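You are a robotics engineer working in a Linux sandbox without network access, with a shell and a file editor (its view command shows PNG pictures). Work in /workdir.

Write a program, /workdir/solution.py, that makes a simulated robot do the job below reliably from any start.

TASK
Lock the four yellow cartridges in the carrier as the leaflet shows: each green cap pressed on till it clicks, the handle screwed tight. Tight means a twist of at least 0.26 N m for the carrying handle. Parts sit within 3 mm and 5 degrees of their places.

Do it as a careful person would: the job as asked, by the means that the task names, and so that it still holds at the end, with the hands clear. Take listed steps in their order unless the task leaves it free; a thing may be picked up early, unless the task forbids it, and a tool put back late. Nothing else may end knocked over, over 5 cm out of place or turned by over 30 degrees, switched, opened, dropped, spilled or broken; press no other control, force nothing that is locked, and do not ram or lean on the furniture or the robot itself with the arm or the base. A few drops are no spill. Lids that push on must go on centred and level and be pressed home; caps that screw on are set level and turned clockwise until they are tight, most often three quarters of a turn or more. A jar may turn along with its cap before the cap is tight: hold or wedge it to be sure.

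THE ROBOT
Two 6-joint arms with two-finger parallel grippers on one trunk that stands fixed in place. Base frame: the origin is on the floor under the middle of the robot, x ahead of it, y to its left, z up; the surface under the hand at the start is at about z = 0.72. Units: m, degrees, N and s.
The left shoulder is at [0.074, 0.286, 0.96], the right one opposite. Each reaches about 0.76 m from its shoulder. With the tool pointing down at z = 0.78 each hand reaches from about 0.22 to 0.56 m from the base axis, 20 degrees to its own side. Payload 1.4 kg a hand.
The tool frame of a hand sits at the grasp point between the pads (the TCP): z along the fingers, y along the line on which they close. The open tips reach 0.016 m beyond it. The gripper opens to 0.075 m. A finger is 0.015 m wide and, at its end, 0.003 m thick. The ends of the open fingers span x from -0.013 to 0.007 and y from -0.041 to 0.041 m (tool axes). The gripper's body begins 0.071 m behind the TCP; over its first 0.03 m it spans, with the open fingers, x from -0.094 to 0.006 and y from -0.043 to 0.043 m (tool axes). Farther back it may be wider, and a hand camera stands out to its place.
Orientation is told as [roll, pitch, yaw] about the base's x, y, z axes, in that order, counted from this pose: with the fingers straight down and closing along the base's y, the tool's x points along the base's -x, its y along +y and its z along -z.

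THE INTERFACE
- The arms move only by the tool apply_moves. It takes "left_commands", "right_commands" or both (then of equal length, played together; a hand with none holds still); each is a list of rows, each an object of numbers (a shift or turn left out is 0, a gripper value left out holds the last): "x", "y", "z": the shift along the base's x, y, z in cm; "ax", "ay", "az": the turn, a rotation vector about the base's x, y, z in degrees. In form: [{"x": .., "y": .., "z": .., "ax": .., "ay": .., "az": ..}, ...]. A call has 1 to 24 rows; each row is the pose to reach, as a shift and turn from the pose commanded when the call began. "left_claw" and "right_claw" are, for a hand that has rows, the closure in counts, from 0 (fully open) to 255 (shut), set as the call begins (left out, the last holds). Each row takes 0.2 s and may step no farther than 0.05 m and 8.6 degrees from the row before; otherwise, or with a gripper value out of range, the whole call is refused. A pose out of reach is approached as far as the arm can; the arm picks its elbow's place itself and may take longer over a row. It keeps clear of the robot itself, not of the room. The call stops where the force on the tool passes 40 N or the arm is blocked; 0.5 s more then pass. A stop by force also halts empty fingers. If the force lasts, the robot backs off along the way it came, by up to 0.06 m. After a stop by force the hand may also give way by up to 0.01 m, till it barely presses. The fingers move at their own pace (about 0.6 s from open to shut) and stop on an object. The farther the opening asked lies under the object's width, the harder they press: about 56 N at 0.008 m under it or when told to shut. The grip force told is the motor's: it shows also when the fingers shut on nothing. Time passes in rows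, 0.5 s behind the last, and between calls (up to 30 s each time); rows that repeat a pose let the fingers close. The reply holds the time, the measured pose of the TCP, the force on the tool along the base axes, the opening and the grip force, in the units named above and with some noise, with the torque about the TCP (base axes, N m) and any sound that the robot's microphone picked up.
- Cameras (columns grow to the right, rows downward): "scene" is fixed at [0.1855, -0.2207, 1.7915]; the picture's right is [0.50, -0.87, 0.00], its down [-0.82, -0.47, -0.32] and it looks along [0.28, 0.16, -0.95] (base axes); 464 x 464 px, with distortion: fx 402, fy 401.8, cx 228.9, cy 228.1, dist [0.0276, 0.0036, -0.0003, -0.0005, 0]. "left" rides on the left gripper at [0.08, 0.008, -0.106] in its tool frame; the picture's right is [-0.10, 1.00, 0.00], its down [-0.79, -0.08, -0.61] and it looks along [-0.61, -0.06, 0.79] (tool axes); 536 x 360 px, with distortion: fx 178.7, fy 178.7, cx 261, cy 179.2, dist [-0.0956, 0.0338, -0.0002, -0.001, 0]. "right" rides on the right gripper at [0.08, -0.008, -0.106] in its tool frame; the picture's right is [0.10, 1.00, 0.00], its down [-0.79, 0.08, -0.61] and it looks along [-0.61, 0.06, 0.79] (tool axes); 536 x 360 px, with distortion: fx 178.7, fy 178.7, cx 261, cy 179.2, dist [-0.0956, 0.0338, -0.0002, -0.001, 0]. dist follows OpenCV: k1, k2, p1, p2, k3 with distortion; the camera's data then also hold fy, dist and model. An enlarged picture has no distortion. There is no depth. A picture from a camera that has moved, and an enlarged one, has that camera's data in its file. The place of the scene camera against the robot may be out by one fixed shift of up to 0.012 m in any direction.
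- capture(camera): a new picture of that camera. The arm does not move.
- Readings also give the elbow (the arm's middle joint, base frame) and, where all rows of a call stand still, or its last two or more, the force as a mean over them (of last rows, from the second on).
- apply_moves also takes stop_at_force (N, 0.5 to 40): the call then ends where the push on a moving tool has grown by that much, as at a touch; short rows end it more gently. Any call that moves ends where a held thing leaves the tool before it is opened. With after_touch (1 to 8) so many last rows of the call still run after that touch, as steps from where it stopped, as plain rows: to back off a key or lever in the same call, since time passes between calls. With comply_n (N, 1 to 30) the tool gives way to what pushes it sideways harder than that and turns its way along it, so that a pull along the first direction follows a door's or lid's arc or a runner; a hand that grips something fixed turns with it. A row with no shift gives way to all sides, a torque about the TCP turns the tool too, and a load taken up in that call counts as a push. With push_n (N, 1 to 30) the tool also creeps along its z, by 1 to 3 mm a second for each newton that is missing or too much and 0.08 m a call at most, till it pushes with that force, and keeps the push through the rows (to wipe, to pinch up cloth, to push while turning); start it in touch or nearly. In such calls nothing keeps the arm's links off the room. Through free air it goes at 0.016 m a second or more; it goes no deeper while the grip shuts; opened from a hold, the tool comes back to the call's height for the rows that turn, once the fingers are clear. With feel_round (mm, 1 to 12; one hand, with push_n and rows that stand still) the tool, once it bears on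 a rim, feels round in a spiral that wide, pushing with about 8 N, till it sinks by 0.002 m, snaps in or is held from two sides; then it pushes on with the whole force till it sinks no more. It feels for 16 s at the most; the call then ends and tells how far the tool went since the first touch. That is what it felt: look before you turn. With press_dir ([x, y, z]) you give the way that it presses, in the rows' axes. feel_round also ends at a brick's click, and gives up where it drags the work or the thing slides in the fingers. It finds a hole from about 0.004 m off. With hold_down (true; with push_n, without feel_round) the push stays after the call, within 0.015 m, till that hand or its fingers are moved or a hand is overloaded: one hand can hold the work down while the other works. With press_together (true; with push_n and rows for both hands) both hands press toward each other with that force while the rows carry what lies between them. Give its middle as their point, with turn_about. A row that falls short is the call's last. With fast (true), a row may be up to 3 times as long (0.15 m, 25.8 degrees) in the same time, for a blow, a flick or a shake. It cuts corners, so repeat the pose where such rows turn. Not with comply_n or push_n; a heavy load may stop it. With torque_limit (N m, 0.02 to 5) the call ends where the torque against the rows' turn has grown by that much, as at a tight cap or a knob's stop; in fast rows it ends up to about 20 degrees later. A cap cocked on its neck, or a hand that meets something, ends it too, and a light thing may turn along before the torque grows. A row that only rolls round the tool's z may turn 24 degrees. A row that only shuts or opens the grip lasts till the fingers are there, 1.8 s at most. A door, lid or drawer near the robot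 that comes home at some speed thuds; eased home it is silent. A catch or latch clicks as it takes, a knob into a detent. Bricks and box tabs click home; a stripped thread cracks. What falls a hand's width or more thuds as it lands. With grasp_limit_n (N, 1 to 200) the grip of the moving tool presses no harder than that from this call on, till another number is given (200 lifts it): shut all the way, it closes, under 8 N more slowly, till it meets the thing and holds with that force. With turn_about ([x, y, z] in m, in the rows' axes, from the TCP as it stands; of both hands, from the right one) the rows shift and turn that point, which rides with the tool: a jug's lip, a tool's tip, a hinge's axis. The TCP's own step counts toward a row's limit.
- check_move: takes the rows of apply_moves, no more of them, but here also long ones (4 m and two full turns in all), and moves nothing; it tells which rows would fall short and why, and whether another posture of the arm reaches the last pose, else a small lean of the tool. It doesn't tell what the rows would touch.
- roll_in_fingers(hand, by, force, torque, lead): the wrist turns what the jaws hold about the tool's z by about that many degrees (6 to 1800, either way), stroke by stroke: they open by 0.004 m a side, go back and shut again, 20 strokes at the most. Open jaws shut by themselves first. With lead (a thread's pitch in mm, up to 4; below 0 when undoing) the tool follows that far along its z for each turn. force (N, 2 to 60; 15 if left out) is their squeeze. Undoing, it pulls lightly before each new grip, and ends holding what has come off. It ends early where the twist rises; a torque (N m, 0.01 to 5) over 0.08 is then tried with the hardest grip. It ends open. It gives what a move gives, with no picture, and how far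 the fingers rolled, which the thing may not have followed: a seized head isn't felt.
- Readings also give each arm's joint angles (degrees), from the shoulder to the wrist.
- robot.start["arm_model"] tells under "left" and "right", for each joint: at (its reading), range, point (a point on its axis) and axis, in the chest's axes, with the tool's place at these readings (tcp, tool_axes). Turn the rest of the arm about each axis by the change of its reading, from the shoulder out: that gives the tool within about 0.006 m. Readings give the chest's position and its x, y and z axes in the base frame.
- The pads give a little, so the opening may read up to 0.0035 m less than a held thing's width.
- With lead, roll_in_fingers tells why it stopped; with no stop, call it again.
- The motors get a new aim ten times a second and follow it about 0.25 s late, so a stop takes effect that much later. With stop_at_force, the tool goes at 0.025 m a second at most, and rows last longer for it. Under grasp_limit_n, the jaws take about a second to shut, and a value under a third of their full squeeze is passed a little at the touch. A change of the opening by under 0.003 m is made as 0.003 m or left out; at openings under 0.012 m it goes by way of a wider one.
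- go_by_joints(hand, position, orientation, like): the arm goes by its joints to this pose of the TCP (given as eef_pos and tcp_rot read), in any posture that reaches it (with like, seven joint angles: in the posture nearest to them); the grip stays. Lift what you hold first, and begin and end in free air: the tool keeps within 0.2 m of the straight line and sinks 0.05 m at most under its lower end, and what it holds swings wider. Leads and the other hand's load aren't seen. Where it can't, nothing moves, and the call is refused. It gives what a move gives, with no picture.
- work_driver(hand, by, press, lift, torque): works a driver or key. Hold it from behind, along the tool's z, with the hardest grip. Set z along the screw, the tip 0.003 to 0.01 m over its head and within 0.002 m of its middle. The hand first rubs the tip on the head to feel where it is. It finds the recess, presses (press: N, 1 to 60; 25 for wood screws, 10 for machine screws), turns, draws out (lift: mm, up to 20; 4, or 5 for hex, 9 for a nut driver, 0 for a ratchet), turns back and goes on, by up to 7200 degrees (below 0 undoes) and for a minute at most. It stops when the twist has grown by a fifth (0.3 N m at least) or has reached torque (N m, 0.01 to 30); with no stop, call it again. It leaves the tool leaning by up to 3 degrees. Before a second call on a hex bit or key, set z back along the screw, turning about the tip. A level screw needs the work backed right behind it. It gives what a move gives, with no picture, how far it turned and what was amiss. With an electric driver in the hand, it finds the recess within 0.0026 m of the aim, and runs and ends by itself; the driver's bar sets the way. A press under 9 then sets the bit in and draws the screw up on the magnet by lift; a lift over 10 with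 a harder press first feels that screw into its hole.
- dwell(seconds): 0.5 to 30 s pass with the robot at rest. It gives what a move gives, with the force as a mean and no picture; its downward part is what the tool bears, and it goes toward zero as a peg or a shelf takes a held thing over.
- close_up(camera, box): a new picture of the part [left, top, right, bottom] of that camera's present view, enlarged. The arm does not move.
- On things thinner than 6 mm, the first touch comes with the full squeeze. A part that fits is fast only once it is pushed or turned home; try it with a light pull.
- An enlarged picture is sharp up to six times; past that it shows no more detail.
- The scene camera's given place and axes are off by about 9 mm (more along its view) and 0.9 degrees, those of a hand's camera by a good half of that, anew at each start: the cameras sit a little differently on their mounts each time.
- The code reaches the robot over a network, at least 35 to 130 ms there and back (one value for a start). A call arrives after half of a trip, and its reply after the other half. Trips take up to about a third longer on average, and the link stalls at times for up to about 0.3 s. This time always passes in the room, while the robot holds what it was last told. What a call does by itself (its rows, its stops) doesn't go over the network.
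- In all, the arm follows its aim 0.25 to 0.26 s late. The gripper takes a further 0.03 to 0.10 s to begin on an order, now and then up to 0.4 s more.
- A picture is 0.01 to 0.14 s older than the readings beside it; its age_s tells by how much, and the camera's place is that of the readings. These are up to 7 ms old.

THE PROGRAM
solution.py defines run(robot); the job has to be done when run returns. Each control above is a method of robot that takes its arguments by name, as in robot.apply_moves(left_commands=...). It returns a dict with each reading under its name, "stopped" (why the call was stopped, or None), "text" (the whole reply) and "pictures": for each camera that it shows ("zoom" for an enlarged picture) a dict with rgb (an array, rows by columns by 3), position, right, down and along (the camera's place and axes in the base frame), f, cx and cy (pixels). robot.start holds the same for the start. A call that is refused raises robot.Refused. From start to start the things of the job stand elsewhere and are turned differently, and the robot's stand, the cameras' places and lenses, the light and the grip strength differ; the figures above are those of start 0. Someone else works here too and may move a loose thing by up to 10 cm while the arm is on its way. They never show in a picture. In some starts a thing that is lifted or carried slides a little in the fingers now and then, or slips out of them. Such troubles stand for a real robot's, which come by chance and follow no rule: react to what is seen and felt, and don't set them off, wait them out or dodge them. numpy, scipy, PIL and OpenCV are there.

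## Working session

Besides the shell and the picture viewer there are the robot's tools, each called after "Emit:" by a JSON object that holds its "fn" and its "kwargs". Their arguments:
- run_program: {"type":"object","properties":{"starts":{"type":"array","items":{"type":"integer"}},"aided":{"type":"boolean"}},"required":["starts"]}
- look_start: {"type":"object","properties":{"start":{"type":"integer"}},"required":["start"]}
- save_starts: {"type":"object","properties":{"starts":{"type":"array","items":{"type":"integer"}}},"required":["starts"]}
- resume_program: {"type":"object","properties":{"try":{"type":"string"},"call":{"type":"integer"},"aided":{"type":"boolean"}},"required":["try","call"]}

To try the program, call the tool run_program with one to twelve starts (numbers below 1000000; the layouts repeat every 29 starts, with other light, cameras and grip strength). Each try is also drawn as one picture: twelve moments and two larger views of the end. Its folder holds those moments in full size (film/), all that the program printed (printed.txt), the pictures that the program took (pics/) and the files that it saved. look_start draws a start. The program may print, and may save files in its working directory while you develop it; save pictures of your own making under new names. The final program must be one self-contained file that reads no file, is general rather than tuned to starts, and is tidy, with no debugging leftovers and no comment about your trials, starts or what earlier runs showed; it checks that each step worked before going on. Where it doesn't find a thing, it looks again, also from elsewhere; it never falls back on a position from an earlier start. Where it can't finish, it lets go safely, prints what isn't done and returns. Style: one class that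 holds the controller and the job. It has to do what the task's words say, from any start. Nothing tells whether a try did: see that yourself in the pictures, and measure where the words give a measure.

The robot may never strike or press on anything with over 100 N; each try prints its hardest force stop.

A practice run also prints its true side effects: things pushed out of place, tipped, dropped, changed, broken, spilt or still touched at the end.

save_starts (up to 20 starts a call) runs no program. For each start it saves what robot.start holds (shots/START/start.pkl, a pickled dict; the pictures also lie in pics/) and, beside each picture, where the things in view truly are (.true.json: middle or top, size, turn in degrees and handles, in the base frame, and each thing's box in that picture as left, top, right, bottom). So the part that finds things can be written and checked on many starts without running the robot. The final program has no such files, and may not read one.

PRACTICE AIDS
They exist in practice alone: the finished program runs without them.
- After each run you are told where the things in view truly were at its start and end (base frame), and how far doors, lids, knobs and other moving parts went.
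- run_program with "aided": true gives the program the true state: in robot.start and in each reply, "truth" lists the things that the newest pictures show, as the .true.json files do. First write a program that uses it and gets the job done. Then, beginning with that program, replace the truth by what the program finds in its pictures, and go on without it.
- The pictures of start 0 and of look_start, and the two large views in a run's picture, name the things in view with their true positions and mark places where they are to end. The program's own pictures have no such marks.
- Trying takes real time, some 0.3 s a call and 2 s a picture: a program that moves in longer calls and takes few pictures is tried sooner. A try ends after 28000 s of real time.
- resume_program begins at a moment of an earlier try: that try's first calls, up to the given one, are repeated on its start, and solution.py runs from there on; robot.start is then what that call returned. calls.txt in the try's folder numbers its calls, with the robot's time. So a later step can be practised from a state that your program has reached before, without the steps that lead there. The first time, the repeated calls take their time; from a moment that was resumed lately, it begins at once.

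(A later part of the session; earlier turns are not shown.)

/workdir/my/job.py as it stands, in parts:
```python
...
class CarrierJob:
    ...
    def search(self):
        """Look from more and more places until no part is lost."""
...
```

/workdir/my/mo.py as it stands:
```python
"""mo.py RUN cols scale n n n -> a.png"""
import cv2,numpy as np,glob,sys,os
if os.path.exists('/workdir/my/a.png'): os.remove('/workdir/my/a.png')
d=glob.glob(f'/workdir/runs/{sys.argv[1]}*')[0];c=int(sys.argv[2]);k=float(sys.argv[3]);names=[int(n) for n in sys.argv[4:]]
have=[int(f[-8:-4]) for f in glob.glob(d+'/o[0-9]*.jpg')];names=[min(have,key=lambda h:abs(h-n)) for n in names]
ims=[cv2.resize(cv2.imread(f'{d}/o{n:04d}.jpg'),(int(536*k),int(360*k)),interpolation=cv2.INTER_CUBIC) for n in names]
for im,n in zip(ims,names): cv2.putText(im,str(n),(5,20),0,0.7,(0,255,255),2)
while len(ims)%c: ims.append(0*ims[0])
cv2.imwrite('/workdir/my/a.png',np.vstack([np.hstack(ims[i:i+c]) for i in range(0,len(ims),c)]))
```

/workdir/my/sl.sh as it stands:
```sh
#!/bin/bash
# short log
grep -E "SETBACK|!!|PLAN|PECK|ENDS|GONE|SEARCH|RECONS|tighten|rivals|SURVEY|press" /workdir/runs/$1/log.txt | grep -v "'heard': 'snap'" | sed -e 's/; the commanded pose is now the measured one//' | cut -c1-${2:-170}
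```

View /workdir/my/a.png

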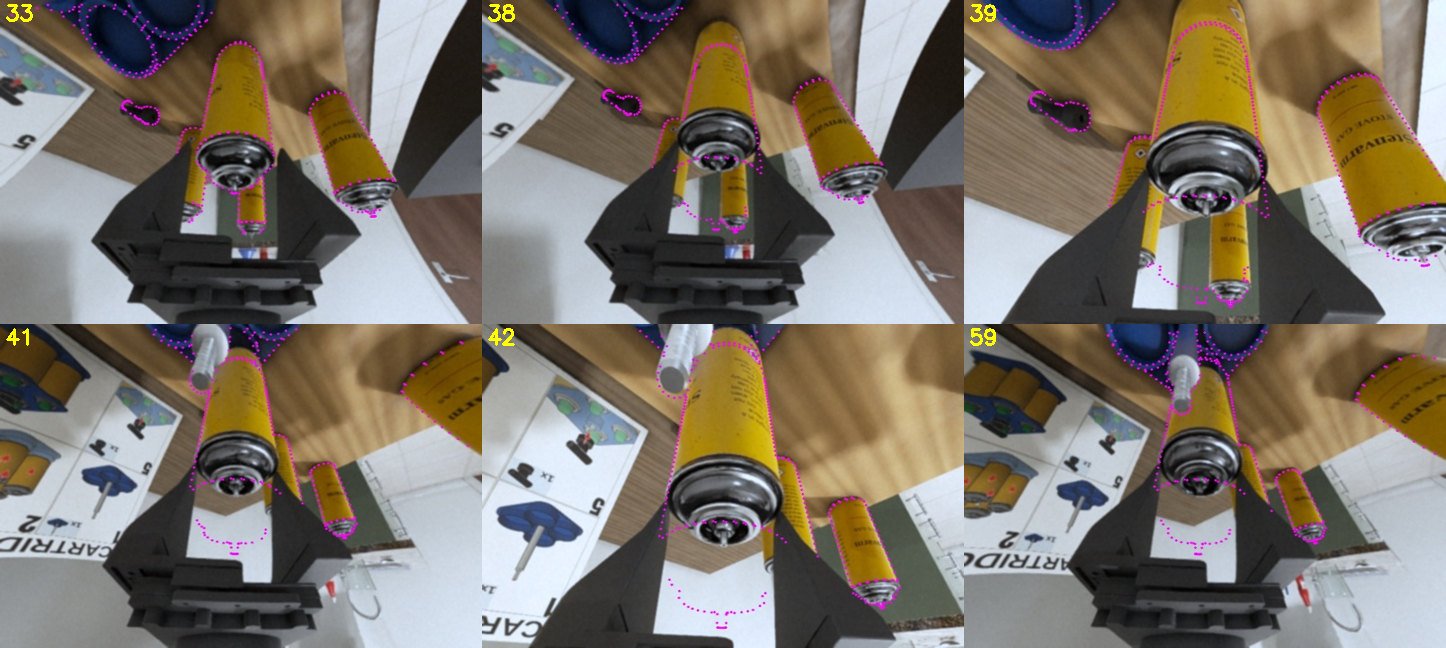

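```bash
cd /workdir/my; python3 - <<'E'
import re,glob,collections,numpy as np
by=collections.defaultdict(list)
for f in sorted(glob.glob('/workdir/runs/03[89]*/log.txt')+glob.glob('/workdir/runs/040*/log.txt')):
    if '040_start31' in f: continue
    for l in open(f):
        m=re.search(r'#(\d+) t\d+ look (\w+)[a-z ]* m(-?[\d.]+) p([\d.]+) err\[(.*?)\].* hand\[',l)
        if m: by[m[2]].append((float(m[3]),float(m[4]),np.abs(np.array(m[5].split(),float)).max(),f[14:25],m[1]))
for k,v in by.items():
    a=np.array([x[:3] for x in v]);print(k,len(v),'m',np.quantile(a[:,0],[0,.05,.2,.5]).round(2),'p',np.quantile(a[:,1],[0,.05,.2,.5]).round(2))
    print('  ',[x for x in sorted(v,key=lambda x:x[1])[:7]])
    print('  ',[x for x in sorted(v,key=lambda x:x[0])[:7]])
E
grep -vE "sink|sunk|press|saved" ../runs/040_start39/log.txt | sed -n '/handle slipped/,$p' | cut -c1-200 | head -60;  grep -B6 "handle slipped" ../runs/040_start39/log.txt | cut -c1-200
```

```text
cartridge 175 m [0.19 0.6  0.74 0.86] p [0.57 0.77 0.91 0.95]
   [(0.74, 0.57, np.float64(2.7), '038_start30', '161'), (0.75, 0.6, np.float64(2.3), '039_start35', '184'), (0.63, 0.61, np.float64(1.5), '038_start29', '162'), (0.47, 0.62, np.float64(3.3), '039_start35', '188'), (0.82, 0.64, np.float64(3.6), '038_start33', '206'), (0.56, 0.66, np.float64(4.7), '038_start33', '126'), (0.48, 0.67, np.float64(2.5), '039_start48', '159')]
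   [(0.19, 0.95, np.float64(6.3), '040_start47', '150'), (0.36, 0.91, np.float64(2.7), '040_start40', '156'), (0.46, 0.93, np.float64(6.4), '040_start46', '140'), (0.47, 0.62, np.float64(3.3), '039_start35', '188'), (0.48, 0.67, np.float64(2.5), '039_start48', '159'), (0.55, 0.93, np.float64(1.3), '039_start37', '42'), (0.56, 0.66, np.float64(4.7), '038_start33', '126')]
yoke 37 m [0.57 0.8  0.92 0.96] p [0.94 0.96 0.97 0.98]
   [(0.57, 0.94, np.float64(1.5), '039_start37', '181'), (0.79, 0.95, np.float64(71.6), '040_start38', '196'), (0.95, 0.96, np.float64(4.4), '038_start33', '268'), (0.93, 0.96, np.float64(70.7), '040_start38', '193'), (0.86, 0.96, np.float64(1.5), '040_start38', '202'), (0.88, 0.96, np.float64(1.5), '040_start45', '182'), (0.95, 0.97, np.float64(0.5), '038_start32', '274')]
   [(0.57, 0.94, np.float64(1.5), '039_start37', '181'), (0.79, 0.95, np.float64(71.6), '040_start38', '196'), (0.8, 0.97, np.float64(73.4), '039_start31', '196'), (0.86, 0.96, np.float64(1.5), '040_start38', '202'), (0.87, 0.97, np.float64(3.1), '039_start34', '235'), (0.88, 0.96, np.float64(1.5), '040_start45', '182'), (0.92, 0.98, np.float64(1.5), '038_start44', '228')]
cap 151 m [-1.    0.51  0.78  0.97] p [0.38 0.89 0.92 0.96]
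   [(-1.0, 0.38, np.float64(4.0), '039_start37', '355'), (0.65, 0.87, np.float64(2.3), '038_start33', '401'), (0.68, 0.88, np.float64(1.2), '038_start29', '365'), (0.62, 0.88, np.float64(0.4), '038_start33', '404'), (0.82, 0.88, np.float64(2.6), '039_start34', '44'), (0.68, 0.88, np.float64(1.0), '039_start37', '321'), (0.76, 0.88, np.float64(1.3), '040_start38', '360')]
   [(-1.0, 0.38, np.float64(4.0), '039_start37', '355'), (0.33, 0.92, np.float64(1.5), '040_start41', '285'), (0.41, 0.97, np.float64(1.8), '040_start41', '481'), (0.45, 0.96, np.float64(3.0), '040_start41', '327'), (0.46, 0.93, np.float64(0.8), '040_start41', '404'), (0.48, 1.0, np.float64(2.5), '038_start32', '463'), (0.49, 1.0, np.float64(0.9), '040_start40', '256')]
handle 50 m [0.06 0.55 0.74 0.96] p [0.7  0.8  0.87 0.91]
   [(0.12, 0.7, np.float64(13.7), '040_start39', '454'), (0.06, 0.74, np.float64(13.3), '040_start39', '451'), (0.66, 0.79, np.float64(3.3), '039_start36', '375'), (0.7, 0.81, np.float64(3.5), '038_start32', '524'), (1.0, 0.82, np.float64(1.3), '039_start37', '384'), (0.78, 0.84, np.float64(1.6), '039_start48', '414'), (0.69, 0.85, np.float64(1.0), '040_start40', '383')]
   [(0.06, 0.74, np.float64(13.3), '040_start39', '451'), (0.12, 0.7, np.float64(13.7), '040_start39', '454'), (0.52, 0.87, np.float64(1.3), '038_start32', '520'), (0.58, 0.94, np.float64(1.3), '039_start37', '388'), (0.62, 0.88, np.float64(1.6), '039_start48', '411'), (0.66, 0.79, np.float64(3.3), '039_start36', '375'), (0.69, 0.85, np.float64(1.0), '040_start40', '383')]
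#403 t559 SETBACK the handle slipped out of the fingers
  #404 t559 rivals handle ['m0.31 f134 ax[0.8 0.5]', 'm0.33 f134 ax[ 0. -1.]', 'm0.21 f121 ax[-0.8  0.5]']
  #404 t559 rivals handle ['m0.29 f265 ax[0.5 0.8]', 'm0.19 f276 ax[-1.  0.]', 'm0.32 f303 ax[ 1.  -0.2]']
  #404 t559 rivals handle ['m0.31 f95 ax[ 0. -1.]', 'm0.26 f143 ax[0. 1.]', 'm0.36 f115 ax[0.9 0.3]']
  #404 t559 rivals handle ['m0.26 f101 ax[-0.5  0.8]', 'm0.33 f279 ax[ 1. -0.]', 'm0.29 f15 ax[-0.5 -0.8]']
  #404 t559 rivals handle ['m0.36 f83 ax[0. 1.]', 'm0.33 f46 ax[-0.3 -0.9]', 'm0.32 f-31 ax[0.9 0.3]']
  #404 t559 rivals handle ['m0.25 f-19 ax[-0.2  1. ]', 'm0.20 f-129 ax[-0.9 -0.3]', 'm0.16 f-138 ax[ 0.9 -0.3]']
  #404 t559 look
  #406 t562 rivals handle ['m0.25 f42 ax[ 1. -0.]', 'm0.53 f69 ax[-1.  0.]', 'm0.29 f-15 ax[-0.2  1. ]']
#406 t562 SEARCH lost []
#406 t562 PLAN handle at[ 487.1 -202.9  747.6] right cost 9.5 w32 tilt 90 -> stop[ 415.  -230.6  753.2] lean 103
  #410 t570 look handle m0.11 p0.49 err[  0.8   3.  -11.4] true[  92.  -125.    -0.5] tilt 103.2/0 yaw 22.0
#410 t570 SETBACK the handle isn't where it was
  #411 t570 rivals handle ['m0.34 f213 ax[ 1. -0.]', 'm0.13 f22 ax[-1.  0.]']
  #411 t570 rivals handle ['m0.30 f443 ax[ 1. -0.]', 'm0.13 f403 ax[-0.9 -0.3]', 'm0.24 f279 ax[-0.2  1. ]']
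  #411 t570 rivals handle ['m0.16 f29 ax[ 0.6 -0.7]', 'm0.06 f39 ax[0.3 0.9]', 'm0.10 f63 ax[-1.  -0.2]']
  #411 t570 rivals handle ['m0.15 f-158 ax[-1.  0.]', 'm0.11 f-160 ax[ 0.6 -0.7]', 'm0.13 f-190 ax[0.5 0.8]']
  #411 t570 rivals handle ['m0.17 f-222 ax[0. 1.]', 'm0.23 f-256 ax[-0.6 -0.7]', 'm0.35 f3 ax[ 1. -0.]']
  #411 t570 look
#415 t587 SETBACK no handle can be seen and grasped
  #416 t587 rivals handle ['m0.31 f104 ax[0.7 0.6]', 'm0.56 f132 ax[ 0.3 -0.9]', 'm0.29 f124 ax[-0.9  0.3]']
  #416 t587 look
#416 t587 PLAN handle at[ 486.1 -255.   747.6] right cost 3.0 w32 tilt 80 -> seat[394.3 -79.6 946.1] lean 0
  #420 t594 look handle m0.00 p0.00 err[ -0.4 -49.9 -11.4] true[  92.  -125.    -0.5] tilt 102.8/0 yaw 22.0
#420 t594 SETBACK the handle isn't where it was
  #421 t594 rivals handle ['m0.40 f327 ax[-0.5 -0.8]', 'm0.39 f380 ax[0.3 0.9]', 'm0.17 f206 ax[ 1.  -0.2]']
  #421 t594 rivals handle ['m0.15 f487 ax[-0.5 -0.8]', 'm0.35 f422 ax[-0.3  0.9]', 'm0.19 f454 ax[ 1.  -0.2]']
  #421 t594 rivals handle ['m0.34 f229 ax[0. 1.]', 'm0.41 f453 ax[ 0.3 -0.9]', 'm0.07 f261 ax[-0.7 -0.6]']
  #421 t594 rivals handle ['m0.15 f72 ax[-1.  0.]', 'm0.18 f104 ax[ 0.8 -0.5]', 'm0.14 f40 ax[0.6 0.7]']
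  #421 t594 rivals handle ['m0.34 f411 ax[ 0. -1.]', 'm0.20 f246 ax[-0.8  0.5]', 'm0.23 f83 ax[0.6 0.7]']
  #421 t594 rivals handle ['m0.19 f-68 ax[ 0.9 -0.3]', 'm0.11 f42 ax[-0.8 -0.5]', 'm0.36 f131 ax[0. 1.]']
  #421 t594 look
  #423 t599 rivals handle ['m0.39 f296 ax[-1.   0.2]', 'm0.41 f290 ax[ 0.3 -0.9]', 'm0.29 f248 ax[ 1. -0.]']
  #423 t599 rivals handle ['m0.30 f-3 ax[1.  0.2]', 'm0.21 f-11 ax[-0.7 -0.6]', 'm0.39 f289 ax[ 0.5 -0.8]']
  #423 t599 rivals handle ['m0.15 f-7 ax[0.5 0.8]', 'm0.29 f-5 ax[ 0.3 -0.9]', 'm0.39 f-12 ax[-1.  0.]']
  #423 t599 rivals handle ['m0.52 f-15 ax[-0.2 -1. ]', 'm0.50 f-22 ax[-0.6  0.7]', 'm0.13 f-18 ax[0.5 0.8]']
#423 t599 SEARCH lost []
#426 t611 SETBACK no handle can be seen and grasped
  #427 t611 look
#429 t613 SEARCH lost ['handle']
  #431 t616 rivals handle ['m0.35 f166 ax[0.8 0.5]', 'm0.18 f163 ax[-0.2 -1. ]', 'm0.38 f145 ax[-0.7  0.6]']
  #431 t616 rivals handle ['m0.13 f73 ax[-0.8 -0.5]', 'm0.31 f79 ax[0.5 0.8]', 'm0.21 f65 ax[ 0.5 -0.8]']
  #431 t616 rivals handle ['m0.44 f170 ax[ 1. -0.]', 'm0.25 f184 ax[-0.9 -0.3]', 'm0.29 f123 ax[0.3 0.9]']
  #431 t616 rivals handle ['m0.33 f130 ax[0.9 0.3]', 'm0.31 f149 ax[-0.3 -0.9]', 'm0.26 f100 ax[-0.7  0.6]']
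  #431 t616 rivals handle ['m0.24 f84 ax[ 0.7 -0.6]', 'm0.30 f108 ax[-0.8 -0.5]', 'm0.31 f108 ax[0.2 1. ]']
  #431 t616 rivals handle ['m0.30 f-116 ax[ 1.  -0.2]', 'm0.29 f-96 ax[-0.9 -0.3]', 'm0.33 f200 ax[ 0. -1.]']
  #431 t616 rivals handle ['m0.35 f166 ax[0.8 0.5]', 'm0.18 f163 ax[-0.2 -1. ]', 'm0.38 f145 ax[-0.7  0.6]']
  #431 t616 rivals handle ['m0.13 f73 ax[-0.8 -0.5]', 'm0.31 f79 ax[0.5 0.8]', 'm0.21 f65 ax[ 0.5 -0.8]']
  #431 t616 rivals handle ['m0.44 f170 ax[ 1. -0.]', 'm0.25 f184 ax[-0.9 -0.3]', 'm0.29 f123 ax[0.3 0.9]']
  #431 t616 rivals handle ['m0.33 f130 ax[0.9 0.3]', 'm0.31 f149 ax[-0.3 -0.9]', 'm0.26 f100 ax[-0.7  0.6]']
  #431 t616 rivals handle ['m0.24 f84 ax[ 0.7 -0.6]', 'm0.30 f108 ax[-0.8 -0.5]', 'm0.31 f108 ax[0.2 1. ]']
  #431 t616 rivals handle ['m0.30 f-116 ax[ 1.  -0.2]', 'm0.29 f-96 ax[-0.9 -0.3]', 'm0.33 f200 ax[ 0. -1.]']
#431 t616 SEARCH lost ['handle']
  #433 t623 rivals handle ['m0.29 f-18 ax[-1.  0.]', 'm0.26 f-19 ax[0.6 0.7]', 'm0.14 f-19 ax[ 0.3 -0.9]']
  #433 t623 rivals handle ['m0.34 f168 ax[0.8 0.5]', 'm0.19 f165 ax[-0.2 -1. ]', 'm0.37 f145 ax[-0.7  0.6]']
  #433 t623 rivals handle ['m0.18 f71 ax[-0.8 -0.5]', 'm0.37 f114 ax[0.5 0.8]', 'm0.36 f56 ax[ 0.5 -0.8]']
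  #433 t623 rivals handle ['m0.44 f172 ax[ 1. -0.]', 'm0.20 f179 ax[-0.9 -0.3]', 'm0.30 f127 ax[0.3 0.9]']
  #433 t623 rivals handle ['m0.27 f96 ax[0.9 0.3]', 'm0.30 f149 ax[-0.3 -0.9]', 'm0.24 f94 ax[-0.7  0.6]']
  #433 t623 rivals handle ['m0.26 f79 ax[ 0.7 -0.6]', 'm0.30 f96 ax[-0.8 -0.5]', 'm0.31 f102 ax[0.2 1. ]']
  #433 t623 rivals handle ['m0.37 f-42 ax[ 0.9 -0.3]', 'm0.31 f-120 ax[-0.3  0.9]', 'm0.28 f-78 ax[-0.9 -0.3]']
#387 t537 PLAN handle at[ 467.9 -203.2  747.1] right cost 9.1 w58 tilt 80 -> seat[396.2 -78.7 946.1] lean 0
  #392 t547 look handle m0.94 p0.94 err[-1.3 -0.5 -0.9] true[  73.  -123.   -11.5] tilt 103.2/103 yaw 12.0
  #396 t550 look handle m0.69 p0.94 err[-1.2  1.1 -0.9] true[  73.  -123.   -11.5] tilt 103.2/103 yaw 12.0 BAD carrier 0.27/26/p0.87
  #398 t553 at grasp miss[-0.8  0.2 -0.5]
  #402 t556 look handle m1.00 p0.93 err[-0.2  0.9 -1.4] true[  72.  -122.    22.5] tilt 103.4/103 yaw 11.0 hand[38.9 -0.  20.9]
   !! #403 {'stopped': 'stopped in row 6 (right hand): the held thing left the tool; the commanded pose is now the measured one'}
#403 t559 SETBACK the handle slipped out of the fingers
```

```bash
cd /workdir/my; grep -vE "sink|sunk|press|saved|rivals" ../runs/040_start39/log.txt | sed -n '/#431/,$p' | cut -c1-200 | head -40; python3 mo.py 040_start39 4 0.7 404 406 409 410 411 416 419 423 429 431 451 454
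```

```text
#431 t616 SEARCH lost ['handle']
#433 t623 SEARCH lost ['handle']
#435 t627 SEARCH lost ['handle']
#437 t634 SEARCH lost ['handle']
#439 t640 SEARCH lost []
#439 t640 PLAN handle at[ 487.  -192.5  747.6] right cost 12.3 w58 tilt 80 -> stop[ 415.  -230.6  753.2] lean 103
  #443 t649 look handle m0.26 p0.60 err[ -0.8  14.6 -11.4] true[  92.  -125.    -0.5] tilt 102.9/0 yaw 22.0
  #446 t651 look handle m0.26 p0.63 err[ -2.2  16.8 -11.5] true[  92.  -125.    -0.5] tilt 102.8/0 yaw 22.0
  #447 t653 at grasp miss[-0.2 -0.5 -0.8]
  #451 t656 look handle m0.06 p0.74 err[ -7.1  13.3 -12.7] true[  93.  -121.    30.5] tilt 103.1/1 yaw 24.0 hand[-40.6  -0.   20.3]
  #454 t660 look handle m0.12 p0.70 err[  0.7  13.7 -12.4] true[  19.  -188.    32.5] tilt 103.2/1 yaw -2.0 hand[-40.7  -0.   20.3] BAD carrier 0.35/48/p0.27
  #464 t670 look handle m0.13 p0.59 err[ -1.3  14.5 -11.4] true[  21.  -189.    -0.5] tilt 103.0/0 yaw -3.0
#467 t678 SEARCH lost ['handle']
#469 t686 SEARCH lost []
#469 t686 PLAN handle at[ 416.1 -258.7  747.6] right cost 9.1 w32 tilt 100 -> stop[ 258.9 -242.8  753.2] lean 103
  #473 t692 look handle m0.34 p0.67 err[  4.8   0.7 -11.4] true[  21.  -189.    -0.5] tilt 103.1/0 yaw -3.0
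#473 t692 SETBACK the handle isn't where it was
  #474 t692 look
#478 t709 SETBACK no handle can be seen and grasped
```

View /workdir/my/a.png

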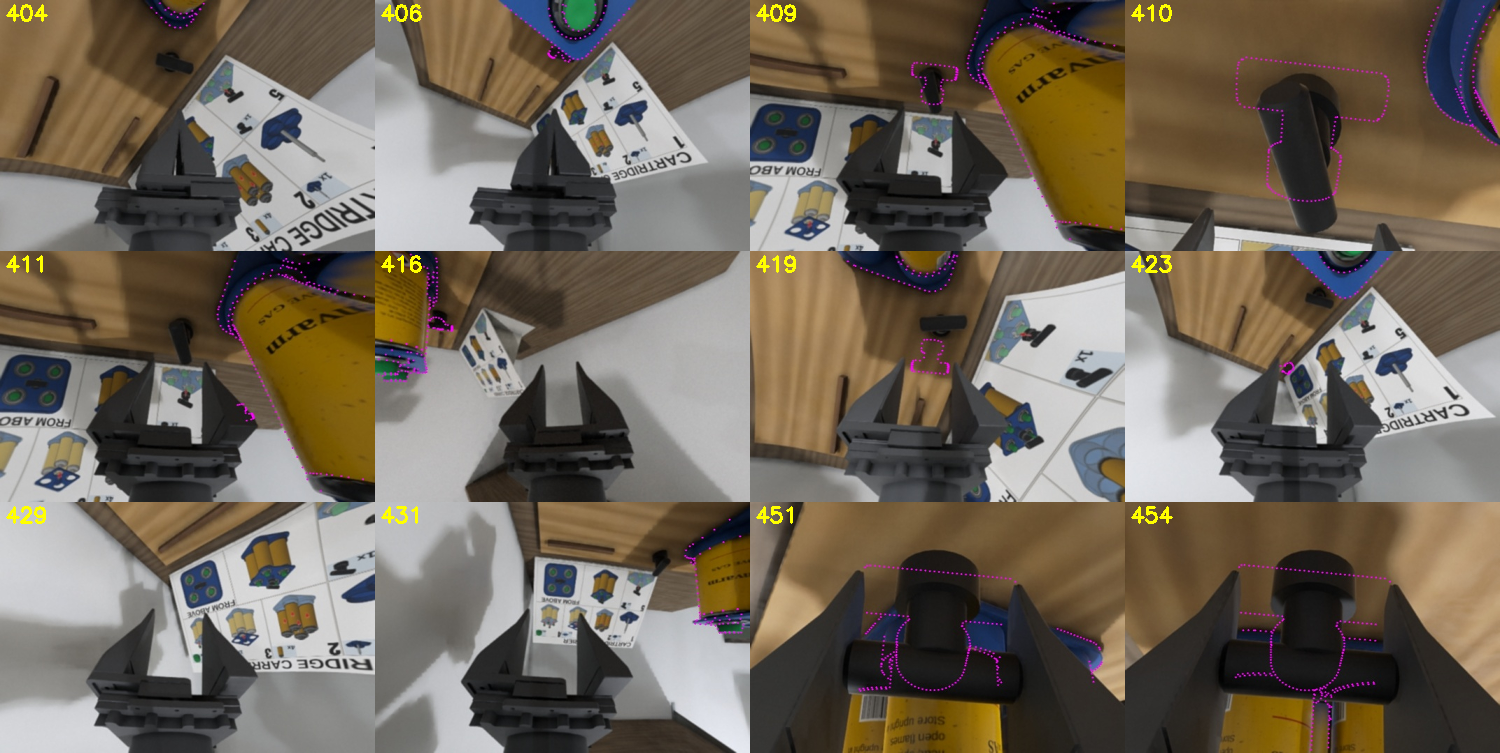

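```bash
cd /workdir/my; grep -vE "sink|sunk|press|saved|rivals" ../runs/040_start39/log.txt | grep -B3 -A22 "cartridge slipped" | cut -c1-190; echo; grep -E "HOOK" -A12 ../runs/040_start3[89]/log.txt | grep -E "HOOK|SEARCH|RECONS" | cut -c9-170; for r in 040_start41 040_start46; do ./sl.sh $r 150 | grep -vE "ENDS|rivals" | sed -n '/PLAN cap/,$p' | grep -vE "PLAN.*cost [012]\.[0-9] .*seat|!!" | awk '{print substr($0,1,110)}' | head -40; done
```

```text
  #63 t104 look cartridge m0.84 p0.97 err[1.7 3.  0.9] true[-23.  286.   -0.5] tilt 0.1/0 yaw -60.0
  #68 t109 at grasp miss[-0.5 -1.  -1.1]
   !! #70 {'stopped': 'stopped in row 7 (right hand): the held thing left the tool; the commanded pose is now the measured one'}
#70 t112 SETBACK the cartridge slipped out of the fingers
  #71 t112 look
#74 t122 SEARCH lost []
#74 t122 PLAN cartridge at[494.8 117.  816.3] right cost 0.5 w65 tilt 50 -> seat[ 435.2 -119.4  742.2] lean 0
  #79 t133 look cartridge m0.86 p0.95 err[-0.4 -0.1  1. ] true[ 99.  196.   -0.5] tilt 0.1/0 yaw -110.0
  #85 t137 look cartridge m0.85 p0.96 err[0.7 0.1 1. ] true[ 99.  196.   -0.5] tilt 0.1/0 yaw -110.0
  #88 t141 at grasp miss[ 0.1  0.3 -0.9]
  #92 t144 look cartridge m0.82 p0.97 err[0.6 1.5 1. ] true[101.  199.   37.5] tilt 1.2/1 yaw -110.0 hand[104.3   0.3  88.8]
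  #95 t149 look cartridge m0.88 p0.97 err[-0.4  0.5  1.3] true[ 39.  -43.   48.5] tilt 6.0/6 yaw -60.0 hand[105.    0.3  88.4]
  #114 t180 look cartridge m0.91 p0.94 err[-0.3  0.9 -0.5] true[ 40.  -41.    8.5] tilt 0.2/0 yaw -57.0
#114 t180 SEATED cartridge err[-0.2  0.8 -1.1] true[ 40.  -41.    8.5] tilt 0.0/0 yaw -57.0
#114 t180 PLAN cartridge at[533.5 269.1 816.5] left cost 0.1 w65 tilt 30 -> seat[355.5 -39.4 742.2] lean 0
  #118 t189 look cartridge m0.94 p0.93 err[-1.5  0.2  1.2] true[138.  348.   -0.5] tilt 0.1/0 yaw 83.0
  #121 t191 look cartridge m0.89 p0.93 err[-1.7  0.9  1.2] true[138.  348.   -0.5] tilt 0.1/0 yaw 83.0
  #122 t192 at grasp miss[-0.   0.5 -0.4]
  #126 t196 look cartridge m0.88 p0.93 err[-1.   1.6  1.9] true[142.  349.   36.5] tilt 0.6/0 yaw 83.0 hand[ 75.2   0.  127.3]
  #129 t200 look cartridge m0.83 p0.92 err[0.2 1.5 1.1] true[-47.   42.   54.5] tilt 5.9/6 yaw 58.0 hand[ 75.7  -0.2 127. ]
  #142 t222 look cartridge m0.78 p0.91 err[-0.3  0.5 -0.1] true[-39.   39.    8.5] tilt 1.4/1 yaw 58.0
#142 t222 SEATED cartridge err[-1.   1.  -1.1] true[-39.   39.    8.5] tilt 0.1/1 yaw 58.0
#142 t222 PLAN cartridge at[372.2 206.4 816.2] right cost 1.7 w65 tilt 40 -> seat[ 355.1 -120.   742.3] lean 0
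  #146 t231 look cartridge m0.83 p0.94 err[-0.   2.2  0.8] true[-23.  285.   -0.5] tilt 0.1/0 yaw -61.0
  #151 t235 look cartridge m0.79 p0.94 err[0.2 2.1 0.8] true[-23.  285.   -0.5] tilt 0.2/0 yaw -61.0
  #156 t240 at grasp miss[-1.3 -1.7 -6. ]

040_start38/log.txt:HOOK SETBACK displaced
040_start38/log.txt-  #196 t290 RECONSIDERED yoke plate 0.79->0.97 err[-21.  -70.5   0.3] true[ 18.  70. 236.] tilt 1.2/1 yaw -55.0
040_start38/log.txt-  #199 t298 RECONSIDERED carrier 0.08->0.87 err[0. 0. 0.] true[0. 0. 0.] tilt 0.2/0 yaw -90.0
040_start38/log.txt-#199 t298 SEARCH lost []
040_start39/log.txt:HOOK SETBACK displaced
040_start39/log.txt-  #241 t361 RECONSIDERED carrier 0.04->0.78 err[0. 0. 0.] true[0. 0. 0.] tilt 0.1/0 yaw -90.0
   #254 t360 press at[ 0.7  1.8 -0.3] lean[-0.4 -0.1] F[3.4 2.6 0.7]
#264 t374 SETBACK the cap isn't where it was
  #285 t400 RECONSIDERED cap 0.33->0.73 err[-2.5 -2.2  2.4] true[-40.  39. 217.] tilt 2.9/1 yaw -90.0
   #293 t412 press at[-1.2  0.4  1.4] lean[0.2 0.2] F[6.8 6.3 4. ]
  #293 t412 PECK aim[0. 0.] touched[-1.2  0.4] h1.4
   #306 t428 press at[1.4 1.  3. ] lean[-0.3 -0.6] F[-4.3 -4.4  2.4]
  #306 t428 PECK aim[ 0.5 -0.2] touched[2.4 0.6] h3.0
   #318 t442 press at[-0.3 -1.   0.1] lean[-0.2  0.6] F[-6.9 -7.  -3.4]
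  #318 t442 PECK aim[ 0.5 -0.2] touched[-0.1 -1.7] h0.1
   #324 t452 press at[-0.5 -0.   0.6] lean[ 0.2 -0.2] F[2.7 3.1 2.1]
  #324 t452 PECK aim[0.5 0.2] touched[-0.1  0.3] h0.6
  #327 t454 RECONSIDERED cap 0.45->0.82 err[-2.6  0.2  1.8] true[-38.  41. 208.] tilt 4.2/0 yaw -85.0
   #340 t468 press at[2.9 2.6 4. ] lean[-1.1 -0.6] F[2.  1.6 4.8]
  #340 t468 PECK aim[ 1.  -0.5] touched[4.1 2.1] h4.0
   #352 t482 press at[-0.4  2.3  1.5] lean[-0.6  0. ] F[1.6 0.7 3.7]
   #379 t513 press at[ 0.5 -0.1 -0.3] lean[-0.6  0.5] F[4.4 2.7 2. ]
   #418 t551 press at[-0.3 -1.1 -1.4] lean[0.2 0.4] F[-3.3 -3.1 -1.5]
  #418 t551 PECK aim[0. 0.] touched[-0.3 -1.1] h-1.4
   #434 t570 press at[ 1.   0.5 -0.8] lean[-0.3  0.4] F[-6.4 -4.5 -3.3]
  #434 t570 PECK aim[0.2 0.5] touched[1.4 1.4] h-0.8
   #452 t587 press at[3.6 2.2 4.9] lean[-1.7  0.3] F[1.1 1.2 1. ]
  #452 t587 PECK aim[-0.2  0.5] touched[3.1 2.7] h4.9
   #461 t598 press at[5.8 4.9 5.2] lean[-2.5  0. ] F[2.1 0.3 2.8]
  #461 t598 PECK aim[-0.2  0.5] touched[3.9 4.6] h5.2
   #471 t609 press at[5.1 4.4 3.6] lean[-2.1 -0.3] F[2.2 1.2 3.4]
  #471 t609 PECK aim[-0.2  0.5] touched[1.5 2.4] h3.6
   #478 t620 press at[4.3 5.5 3.6] lean[-1.5 -1.2] F[1.5 1.3 2.2]
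  #478 t620 PECK aim[-0.2  0.5] touched[0.  2.8] h3.6
   #492 t634 press at[ 2.8  1.8 -1.2] lean[-0.8 -0. ] F[0.5 1.  3.7]
#497 t638 PLAN handle at[ 379.8 -198.9  747.2] right cost 3.0 w32 tilt 80 -> seat[407.2 -40.3 946.3] lean 0
  #638 t890 tighten w57.0 T-0.02 F[0.9, -0.2, -0.2] stopped in row 9 (right hand): the torque grew by the amou
   #217 t307 press at[ 1.6  0.3 -0.3] lean[-0.5 -0. ] F[1.8 1.6 0.1]
   #247 t340 press at[ 0.8 -0.2  0.1] lean[-0.3 -0.1] F[-3.2 -1.9 -2.9]
   #284 t379 press at[-1.   0.2  0.2] lean[-0.4 -0. ] F[-7.8 -4.  -1.1]
#289 t382 PLAN cap at[ 243.4 -238.7  742.1] left cost 12.0 w23 tilt 130 -> stop[415.  337.  747.5] lean 95
#294 t402 SETBACK the cap isn't where it was
   #327 t439 press at[1.7 2.  0.8] lean[-0.7 -0.6] F[ 0.2 -0.1  3.4]
  #327 t439 PECK aim[0. 0.] touched[1.7 2. ] h0.8
   #339 t454 press at[ 0.9 -1.   0.7] lean[0. 0.] F[-10.5  -7.   -4. ]
#344 t458 PLAN handle at[ 535.9 -167.3  746.6] right cost 8.2 w58 tilt 60 -> seat[408.4 -40.6 945.6] lean 0
  #524 t741 tighten w57.3 T-0.08 F[-0.2, 1.0, 0.3] stopped in row 9 (left hand): the torque grew by the amount
```

```bash
cd /workdir/my; export OMP_NUM_THREADS=1; sed -n '/^#259\|^  #25[5-9]/,/#352/p' ../runs/040_start41/log.txt | grep -v saved | cut -c1-180 | head -70; cat t_cap.py
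```

```text
  #259 t363 look cap m0.64 p1.00 err[-1.3  0.7  0.4] true[-39. -40. 189.] tilt 0.3/0 yaw 78.0
#259 t363 SEATED cap err[-1.4  0.4 -0. ] true[-39. -40. 189.] tilt 0.1/0 yaw 78.0
#259 t363 PLAN cap at[ 298.3 -160.6  743.1] left cost 1.9 w23 tilt 20 -> seat[367.4  -1.  924.2] lean 0
  #264 t374 look cap m0.00 p0.00 err[18.9 97.7 -0.6] true[-128. -217.    0.] tilt 0.0/0 yaw -60.0
#264 t374 SETBACK the cap isn't where it was
  #265 t374 look
#265 t374 PLAN cap at[ 277.6 -256.6  743.4] right cost 2.0 w23 tilt 20 -> seat[367.1  -0.5 924.2] lean 0
  #270 t386 look cap m0.97 p0.89 err[-2.   1.8 -0.2] true[-128. -217.    0.] tilt 0.0/0 yaw -60.0 BAD handle 0.41/29/p0.60
  #270 t386 ENDS votes 1.00 axis[0. 0.] err[-2.   1.8 -0.2] true[-128. -217.    0.] tilt 0.0/0 yaw -60.0
  #276 t390 look cap m0.94 p0.90 err[-2.   1.6 -0.2] true[-128. -217.    0.] tilt 0.1/0 yaw -60.0
  #276 t390 ENDS votes 2.00 axis[0. 0.] err[-2.   1.6 -0.2] true[-128. -217.    0.] tilt 0.1/0 yaw -60.0
  #278 t393 at grasp miss[-0.2 -0.3 -1. ]
  #282 t395 look cap m1.00 p0.89 err[-1.8  1.  -0.6] true[-130. -217.   38.] tilt 0.9/0 yaw -60.0 hand[ 4.  -0.  22.2]
  #285 t400 look cap m0.33 p0.92 err[ 1.5 -0.4  0.2] true[-40.  39. 217.] tilt 0.6/1 yaw -90.0 hand[ 4.3  0.  22.3]
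  #285 t400 RECONSIDERED cap 0.33->0.73 err[-2.5 -2.2  2.4] true[-40.  39. 217.] tilt 2.9/1 yaw -90.0
   #290 t405 sink at[ 1.4  1.3 13.5] lean[-0.7 -0.3] F[0.5 0.3 2.4]
   #291 t407 sunk at[-2.7 -4.3  7.9] lean[0.7 1.4] F[-1.1 -1.  -0.4]
   #292 t408 sink at[ 0.5 -0.1  2.6] lean[-0.2  0.4] F[1.5 2.3 2.2]
   #292 t408 sunk at[ 0.5 -0.1  2.6] lean[-0.2  0.4] F[1.5 2.3 2.2]
   #293 t412 press at[-1.2  0.4  1.4] lean[0.2 0.2] F[6.8 6.3 4. ]
  #293 t412 PECK aim[0. 0.] touched[-1.2  0.4] h1.4
   #297 t416 sink at[ 0.8 -0.7  8.9] lean[-0.2  0.2] F[-3.9 -2.1 -0.5]
   #298 t418 sink at[ 1.9 -0.5  4.5] lean[-0.4  0.1] F[1.3 1.2 1.8]
   #305 t424 sunk at[0.5 0.6 3.8] lean[-0.4 -0.2] F[-1.1 -2.1  3.4]
   #306 t428 press at[1.4 1.  3. ] lean[-0.3 -0.6] F[-4.3 -4.4  2.4]
  #306 t428 PECK aim[ 0.5 -0.2] touched[2.4 0.6] h3.0
  #310 t431 look cap m0.73 p0.95 err[-3.  -0.6  1.1] true[-35.  42. 211.] tilt 0.5/3 yaw -88.0 hand[ 7.1  0.3 18.6]
   #313 t435 sink at[-0.4  0.  10.8] lean[-0.1 -0. ] F[3.9 2.5 2.8]
   #314 t436 sink at[-0.8 -0.6  6. ] lean[-0.  0.] F[3.8 0.6 3.4]
   #317 t438 sunk at[ 0.  -0.4  1.2] lean[-0.2 -0.2] F[2.  1.5 3. ]
   #318 t442 press at[-0.3 -1.   0.1] lean[-0.2  0.6] F[-6.9 -7.  -3.4]
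  #318 t442 PECK aim[ 0.5 -0.2] touched[-0.1 -1.7] h0.1
   #322 t447 sink at[-0.6 -0.3  7.1] lean[0.1 0.2] F[1.7 2.1 1.2]
   #323 t448 sink at[-0.  -0.1  0.8] lean[-0.1  0.1] F[-0.1  1.3  1.1]
   #323 t448 sunk at[-0.  -0.1  0.8] lean[-0.1  0.1] F[-0.1  1.3  1.1]
   #324 t452 press at[-0.5 -0.   0.6] lean[ 0.2 -0.2] F[2.7 3.1 2.1]
  #324 t452 PECK aim[0.5 0.2] touched[-0.1  0.3] h0.6
  #327 t454 look cap m0.45 p0.96 err[-3.   0.2  0.8] true[-38.  41. 208.] tilt 0.4/0 yaw -85.0 hand[ 7.   0.3 18.3]
  #327 t454 RECONSIDERED cap 0.45->0.82 err[-2.6  0.2  1.8] true[-38.  41. 208.] tilt 4.2/0 yaw -85.0
   #331 t459 sink at[-0.4 -0.2  9. ] lean[-0.2  0.1] F[1.5 1.9 0.8]
   #332 t460 sink at[0.1 0.4 5.6] lean[-0.4 -0.1] F[1.8 1.6 0.7]
   #339 t466 sunk at[0.7 0.9 4.8] lean[-0.5 -0.2] F[-1.4 -1.8  4.8]
   !! #340 {'stopped': 'stopped in row 9 (right hand): the arm was blocked; the commanded pose is now the measured one'}
   #340 t468 press at[2.9 2.6 4. ] lean[-1.1 -0.6] F[2.  1.6 4.8]
  #340 t468 PECK aim[ 1.  -0.5] touched[4.1 2.1] h4.0
   #346 t475 sink at[-0.  -0.7 11.4] lean[0.1 0.2] F[1.  2.7 3.5]
   #347 t476 sink at[ 0.2 -0.8  7.6] lean[0.1 0.1] F[1.9 3.9 2.8]
   #348 t477 sink at[ 0.4 -0.7  4.4] lean[-0.  0.] F[-0.6  1.1  3.9]
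   #351 t480 sunk at[ 0.7 -0.   2.2] lean[-0.1 -0.2] F[-4.8 -4.4  1. ]
   !! #352 {'stopped': 'stopped in row 10 (right hand): the arm was blocked; the commanded pose is now the measured one', 'heard': 'snap'}
import pickle,sys,numpy as np,re
np.set_printoptions(precision=1,suppress=True,linewidth=220)
for run in sys.argv[1:]:
    L=pickle.load(open(f'/workdir/runs/{run}/log.pkl','rb'));txt=open(f'/workdir/runs/{run}/log.txt').read()
    i0=int(re.search(r'#(\d+) t\d+ SEATED yoke',txt).group(1))
    calls=[int(x) for x in re.findall(r'#(\d+) t\d+ (?:press|sunk)',txt) if int(x)>i0]
    last=0
    for i in calls:
        n,k,o=L[i-1];h='left' if 'left_commands' in k else 'right';T=o['truth'];p=np.array(o[h+'_eef_pos'])
        caps=[t for t in T if 'cap' in t['name']];cans=[t for t in T if 'gas' in t['name']]
        if not caps or not cans: continue
        c=min(caps,key=lambda t:np.linalg.norm(p-t['centre']));g=min(cans,key=lambda t:np.linalg.norm(np.array(c['centre'])-t['centre']))
        if i>last+1: print()
        last=i
        print(run,i,h[0],(np.array(c['centre'])-g['centre'])*1000,c['tilt'],'can',np.array(g['centre'])*1000,g['tilt'],'F',o[h+'_ft_force'],o.get('heard') or '',(o.get('stopped') or '')[:30])
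print(c,g)
```

```bash
cd /workdir/my; grep -v saved ../runs/040_start46/log.txt | grep -B4 -A10 "#289 t382 PLAN" | cut -c1-200; grep -E "rivals cap|ENDS" ../runs/040_start46/log.txt | cut -c1-200 | head
```

```text
   !! #284 {'heard': 'snap'}
   #284 t379 press at[-1.   0.2  0.2] lean[-0.4 -0. ] F[-7.8 -4.  -1.1]
  #289 t382 look cap m0.93 p0.99 err[-0.7  0.7 -0.1] true[ 41. -40. 189.] tilt 0.2/0 yaw 163.0
#289 t382 SEATED cap err[-0.5  0.6  0. ] true[ 41. -40. 189.] tilt 0.1/0 yaw 163.0
#289 t382 PLAN cap at[ 243.4 -238.7  742.1] left cost 12.0 w23 tilt 130 -> stop[415.  337.  747.5] lean 95
  #294 t402 look cap m0.55 p0.90 err[-2.7 -2.  -1.9] true[-163. -201.    0.] tilt 179.9/0 yaw -172.0
  #294 t402 rivals cap ['m0.60 f3615 ax[0. 0.]', 'm0.70 f3718 ax[0. 0.]', 'm0.61 f3583 ax[ 0. -0.]', 'm0.56 f3404 ax[ 0. -1.]', 'm0.45 f3370 ax[ 0.5 -0.9]', 'm0.62 f3572 ax[ 0.9 -0.5]', 'm0.69 f3507 a
  #294 t402 ENDS votes 0.09 axis[-0.  0.] err[-2.7  0.7  1.5] true[-163. -201.    0.] tilt 0.0/0 yaw -172.0
#294 t402 SETBACK the cap isn't where it was
  #295 t402 look
#295 t402 PLAN cap at[ 242.9 -240.8  744.4] right cost 2.3 w23 tilt 25 -> seat[448.2   0.1 923.5] lean 0
  #300 t412 look cap m0.98 p0.89 err[-2.1  0.8  1.4] true[-163. -201.    0.] tilt 0.1/0 yaw -172.0 BAD carrier 0.00/10/p0.82
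  #300 t412 ENDS votes 1.09 axis[-0.  0.] err[-2.1  0.8  1.4] true[-163. -201.    0.] tilt 0.1/0 yaw -172.0
  #305 t415 look cap m0.98 p0.89 err[-1.7  0.6  1.2] true[-163. -201.    0.] tilt 0.1/0 yaw -172.0 BAD carrier 0.00/10/p0.84
  #305 t415 ENDS votes 2.09 axis[0. 0.] err[-1.7  0.6  1.2] true[-163. -201.    0.] tilt 0.1/0 yaw -172.0
  #195 t284 ENDS votes 1.00 axis[-0. -0.] err[-1.5 -0.6  0.2] true[   8. -167.    0.] tilt 0.0/0 yaw 84.0
  #200 t288 ENDS votes 1.84 axis[-0.  0.] err[-1.5 -0.5  0.2] true[   8. -167.    0.] tilt 0.0/0 yaw 84.0
  #226 t317 ENDS votes 1.00 axis[0. 0.] err[-2.5 -1.2  0.2] true[  93. -197.    0.] tilt 0.0/0 yaw -148.0
  #230 t320 ENDS votes 2.00 axis[0. 0.] err[-2.9 -1.4  0.2] true[  93. -197.    0.] tilt 0.0/0 yaw -148.0
  #256 t350 ENDS votes 0.80 axis[ 0. -0.] err[-1.2 -0.4  0.3] true[ -20. -122.    0.] tilt 0.1/0 yaw -136.0
  #259 t352 ENDS votes 1.39 axis[ 0. -0.] err[-0.4 -0.8  0.3] true[ -20. -122.    0.] tilt 0.1/0 yaw -136.0
  #294 t402 rivals cap ['m0.60 f3615 ax[0. 0.]', 'm0.70 f3718 ax[0. 0.]', 'm0.61 f3583 ax[ 0. -0.]', 'm0.56 f3404 ax[ 0. -1.]', 'm0.45 f3370 ax[ 0.5 -0.9]', 'm0.62 f3572 ax[ 0.9 -0.5]', 'm0.69 f3507 a
  #294 t402 ENDS votes 0.09 axis[-0.  0.] err[-2.7  0.7  1.5] true[-163. -201.    0.] tilt 0.0/0 yaw -172.0
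  #300 t412 ENDS votes 1.09 axis[-0.  0.] err[-2.1  0.8  1.4] true[-163. -201.    0.] tilt 0.1/0 yaw -172.0
  #305 t415 ENDS votes 2.09 axis[0. 0.] err[-1.7  0.6  1.2] true[-163. -201.    0.] tilt 0.1/0 yaw -172.0
```

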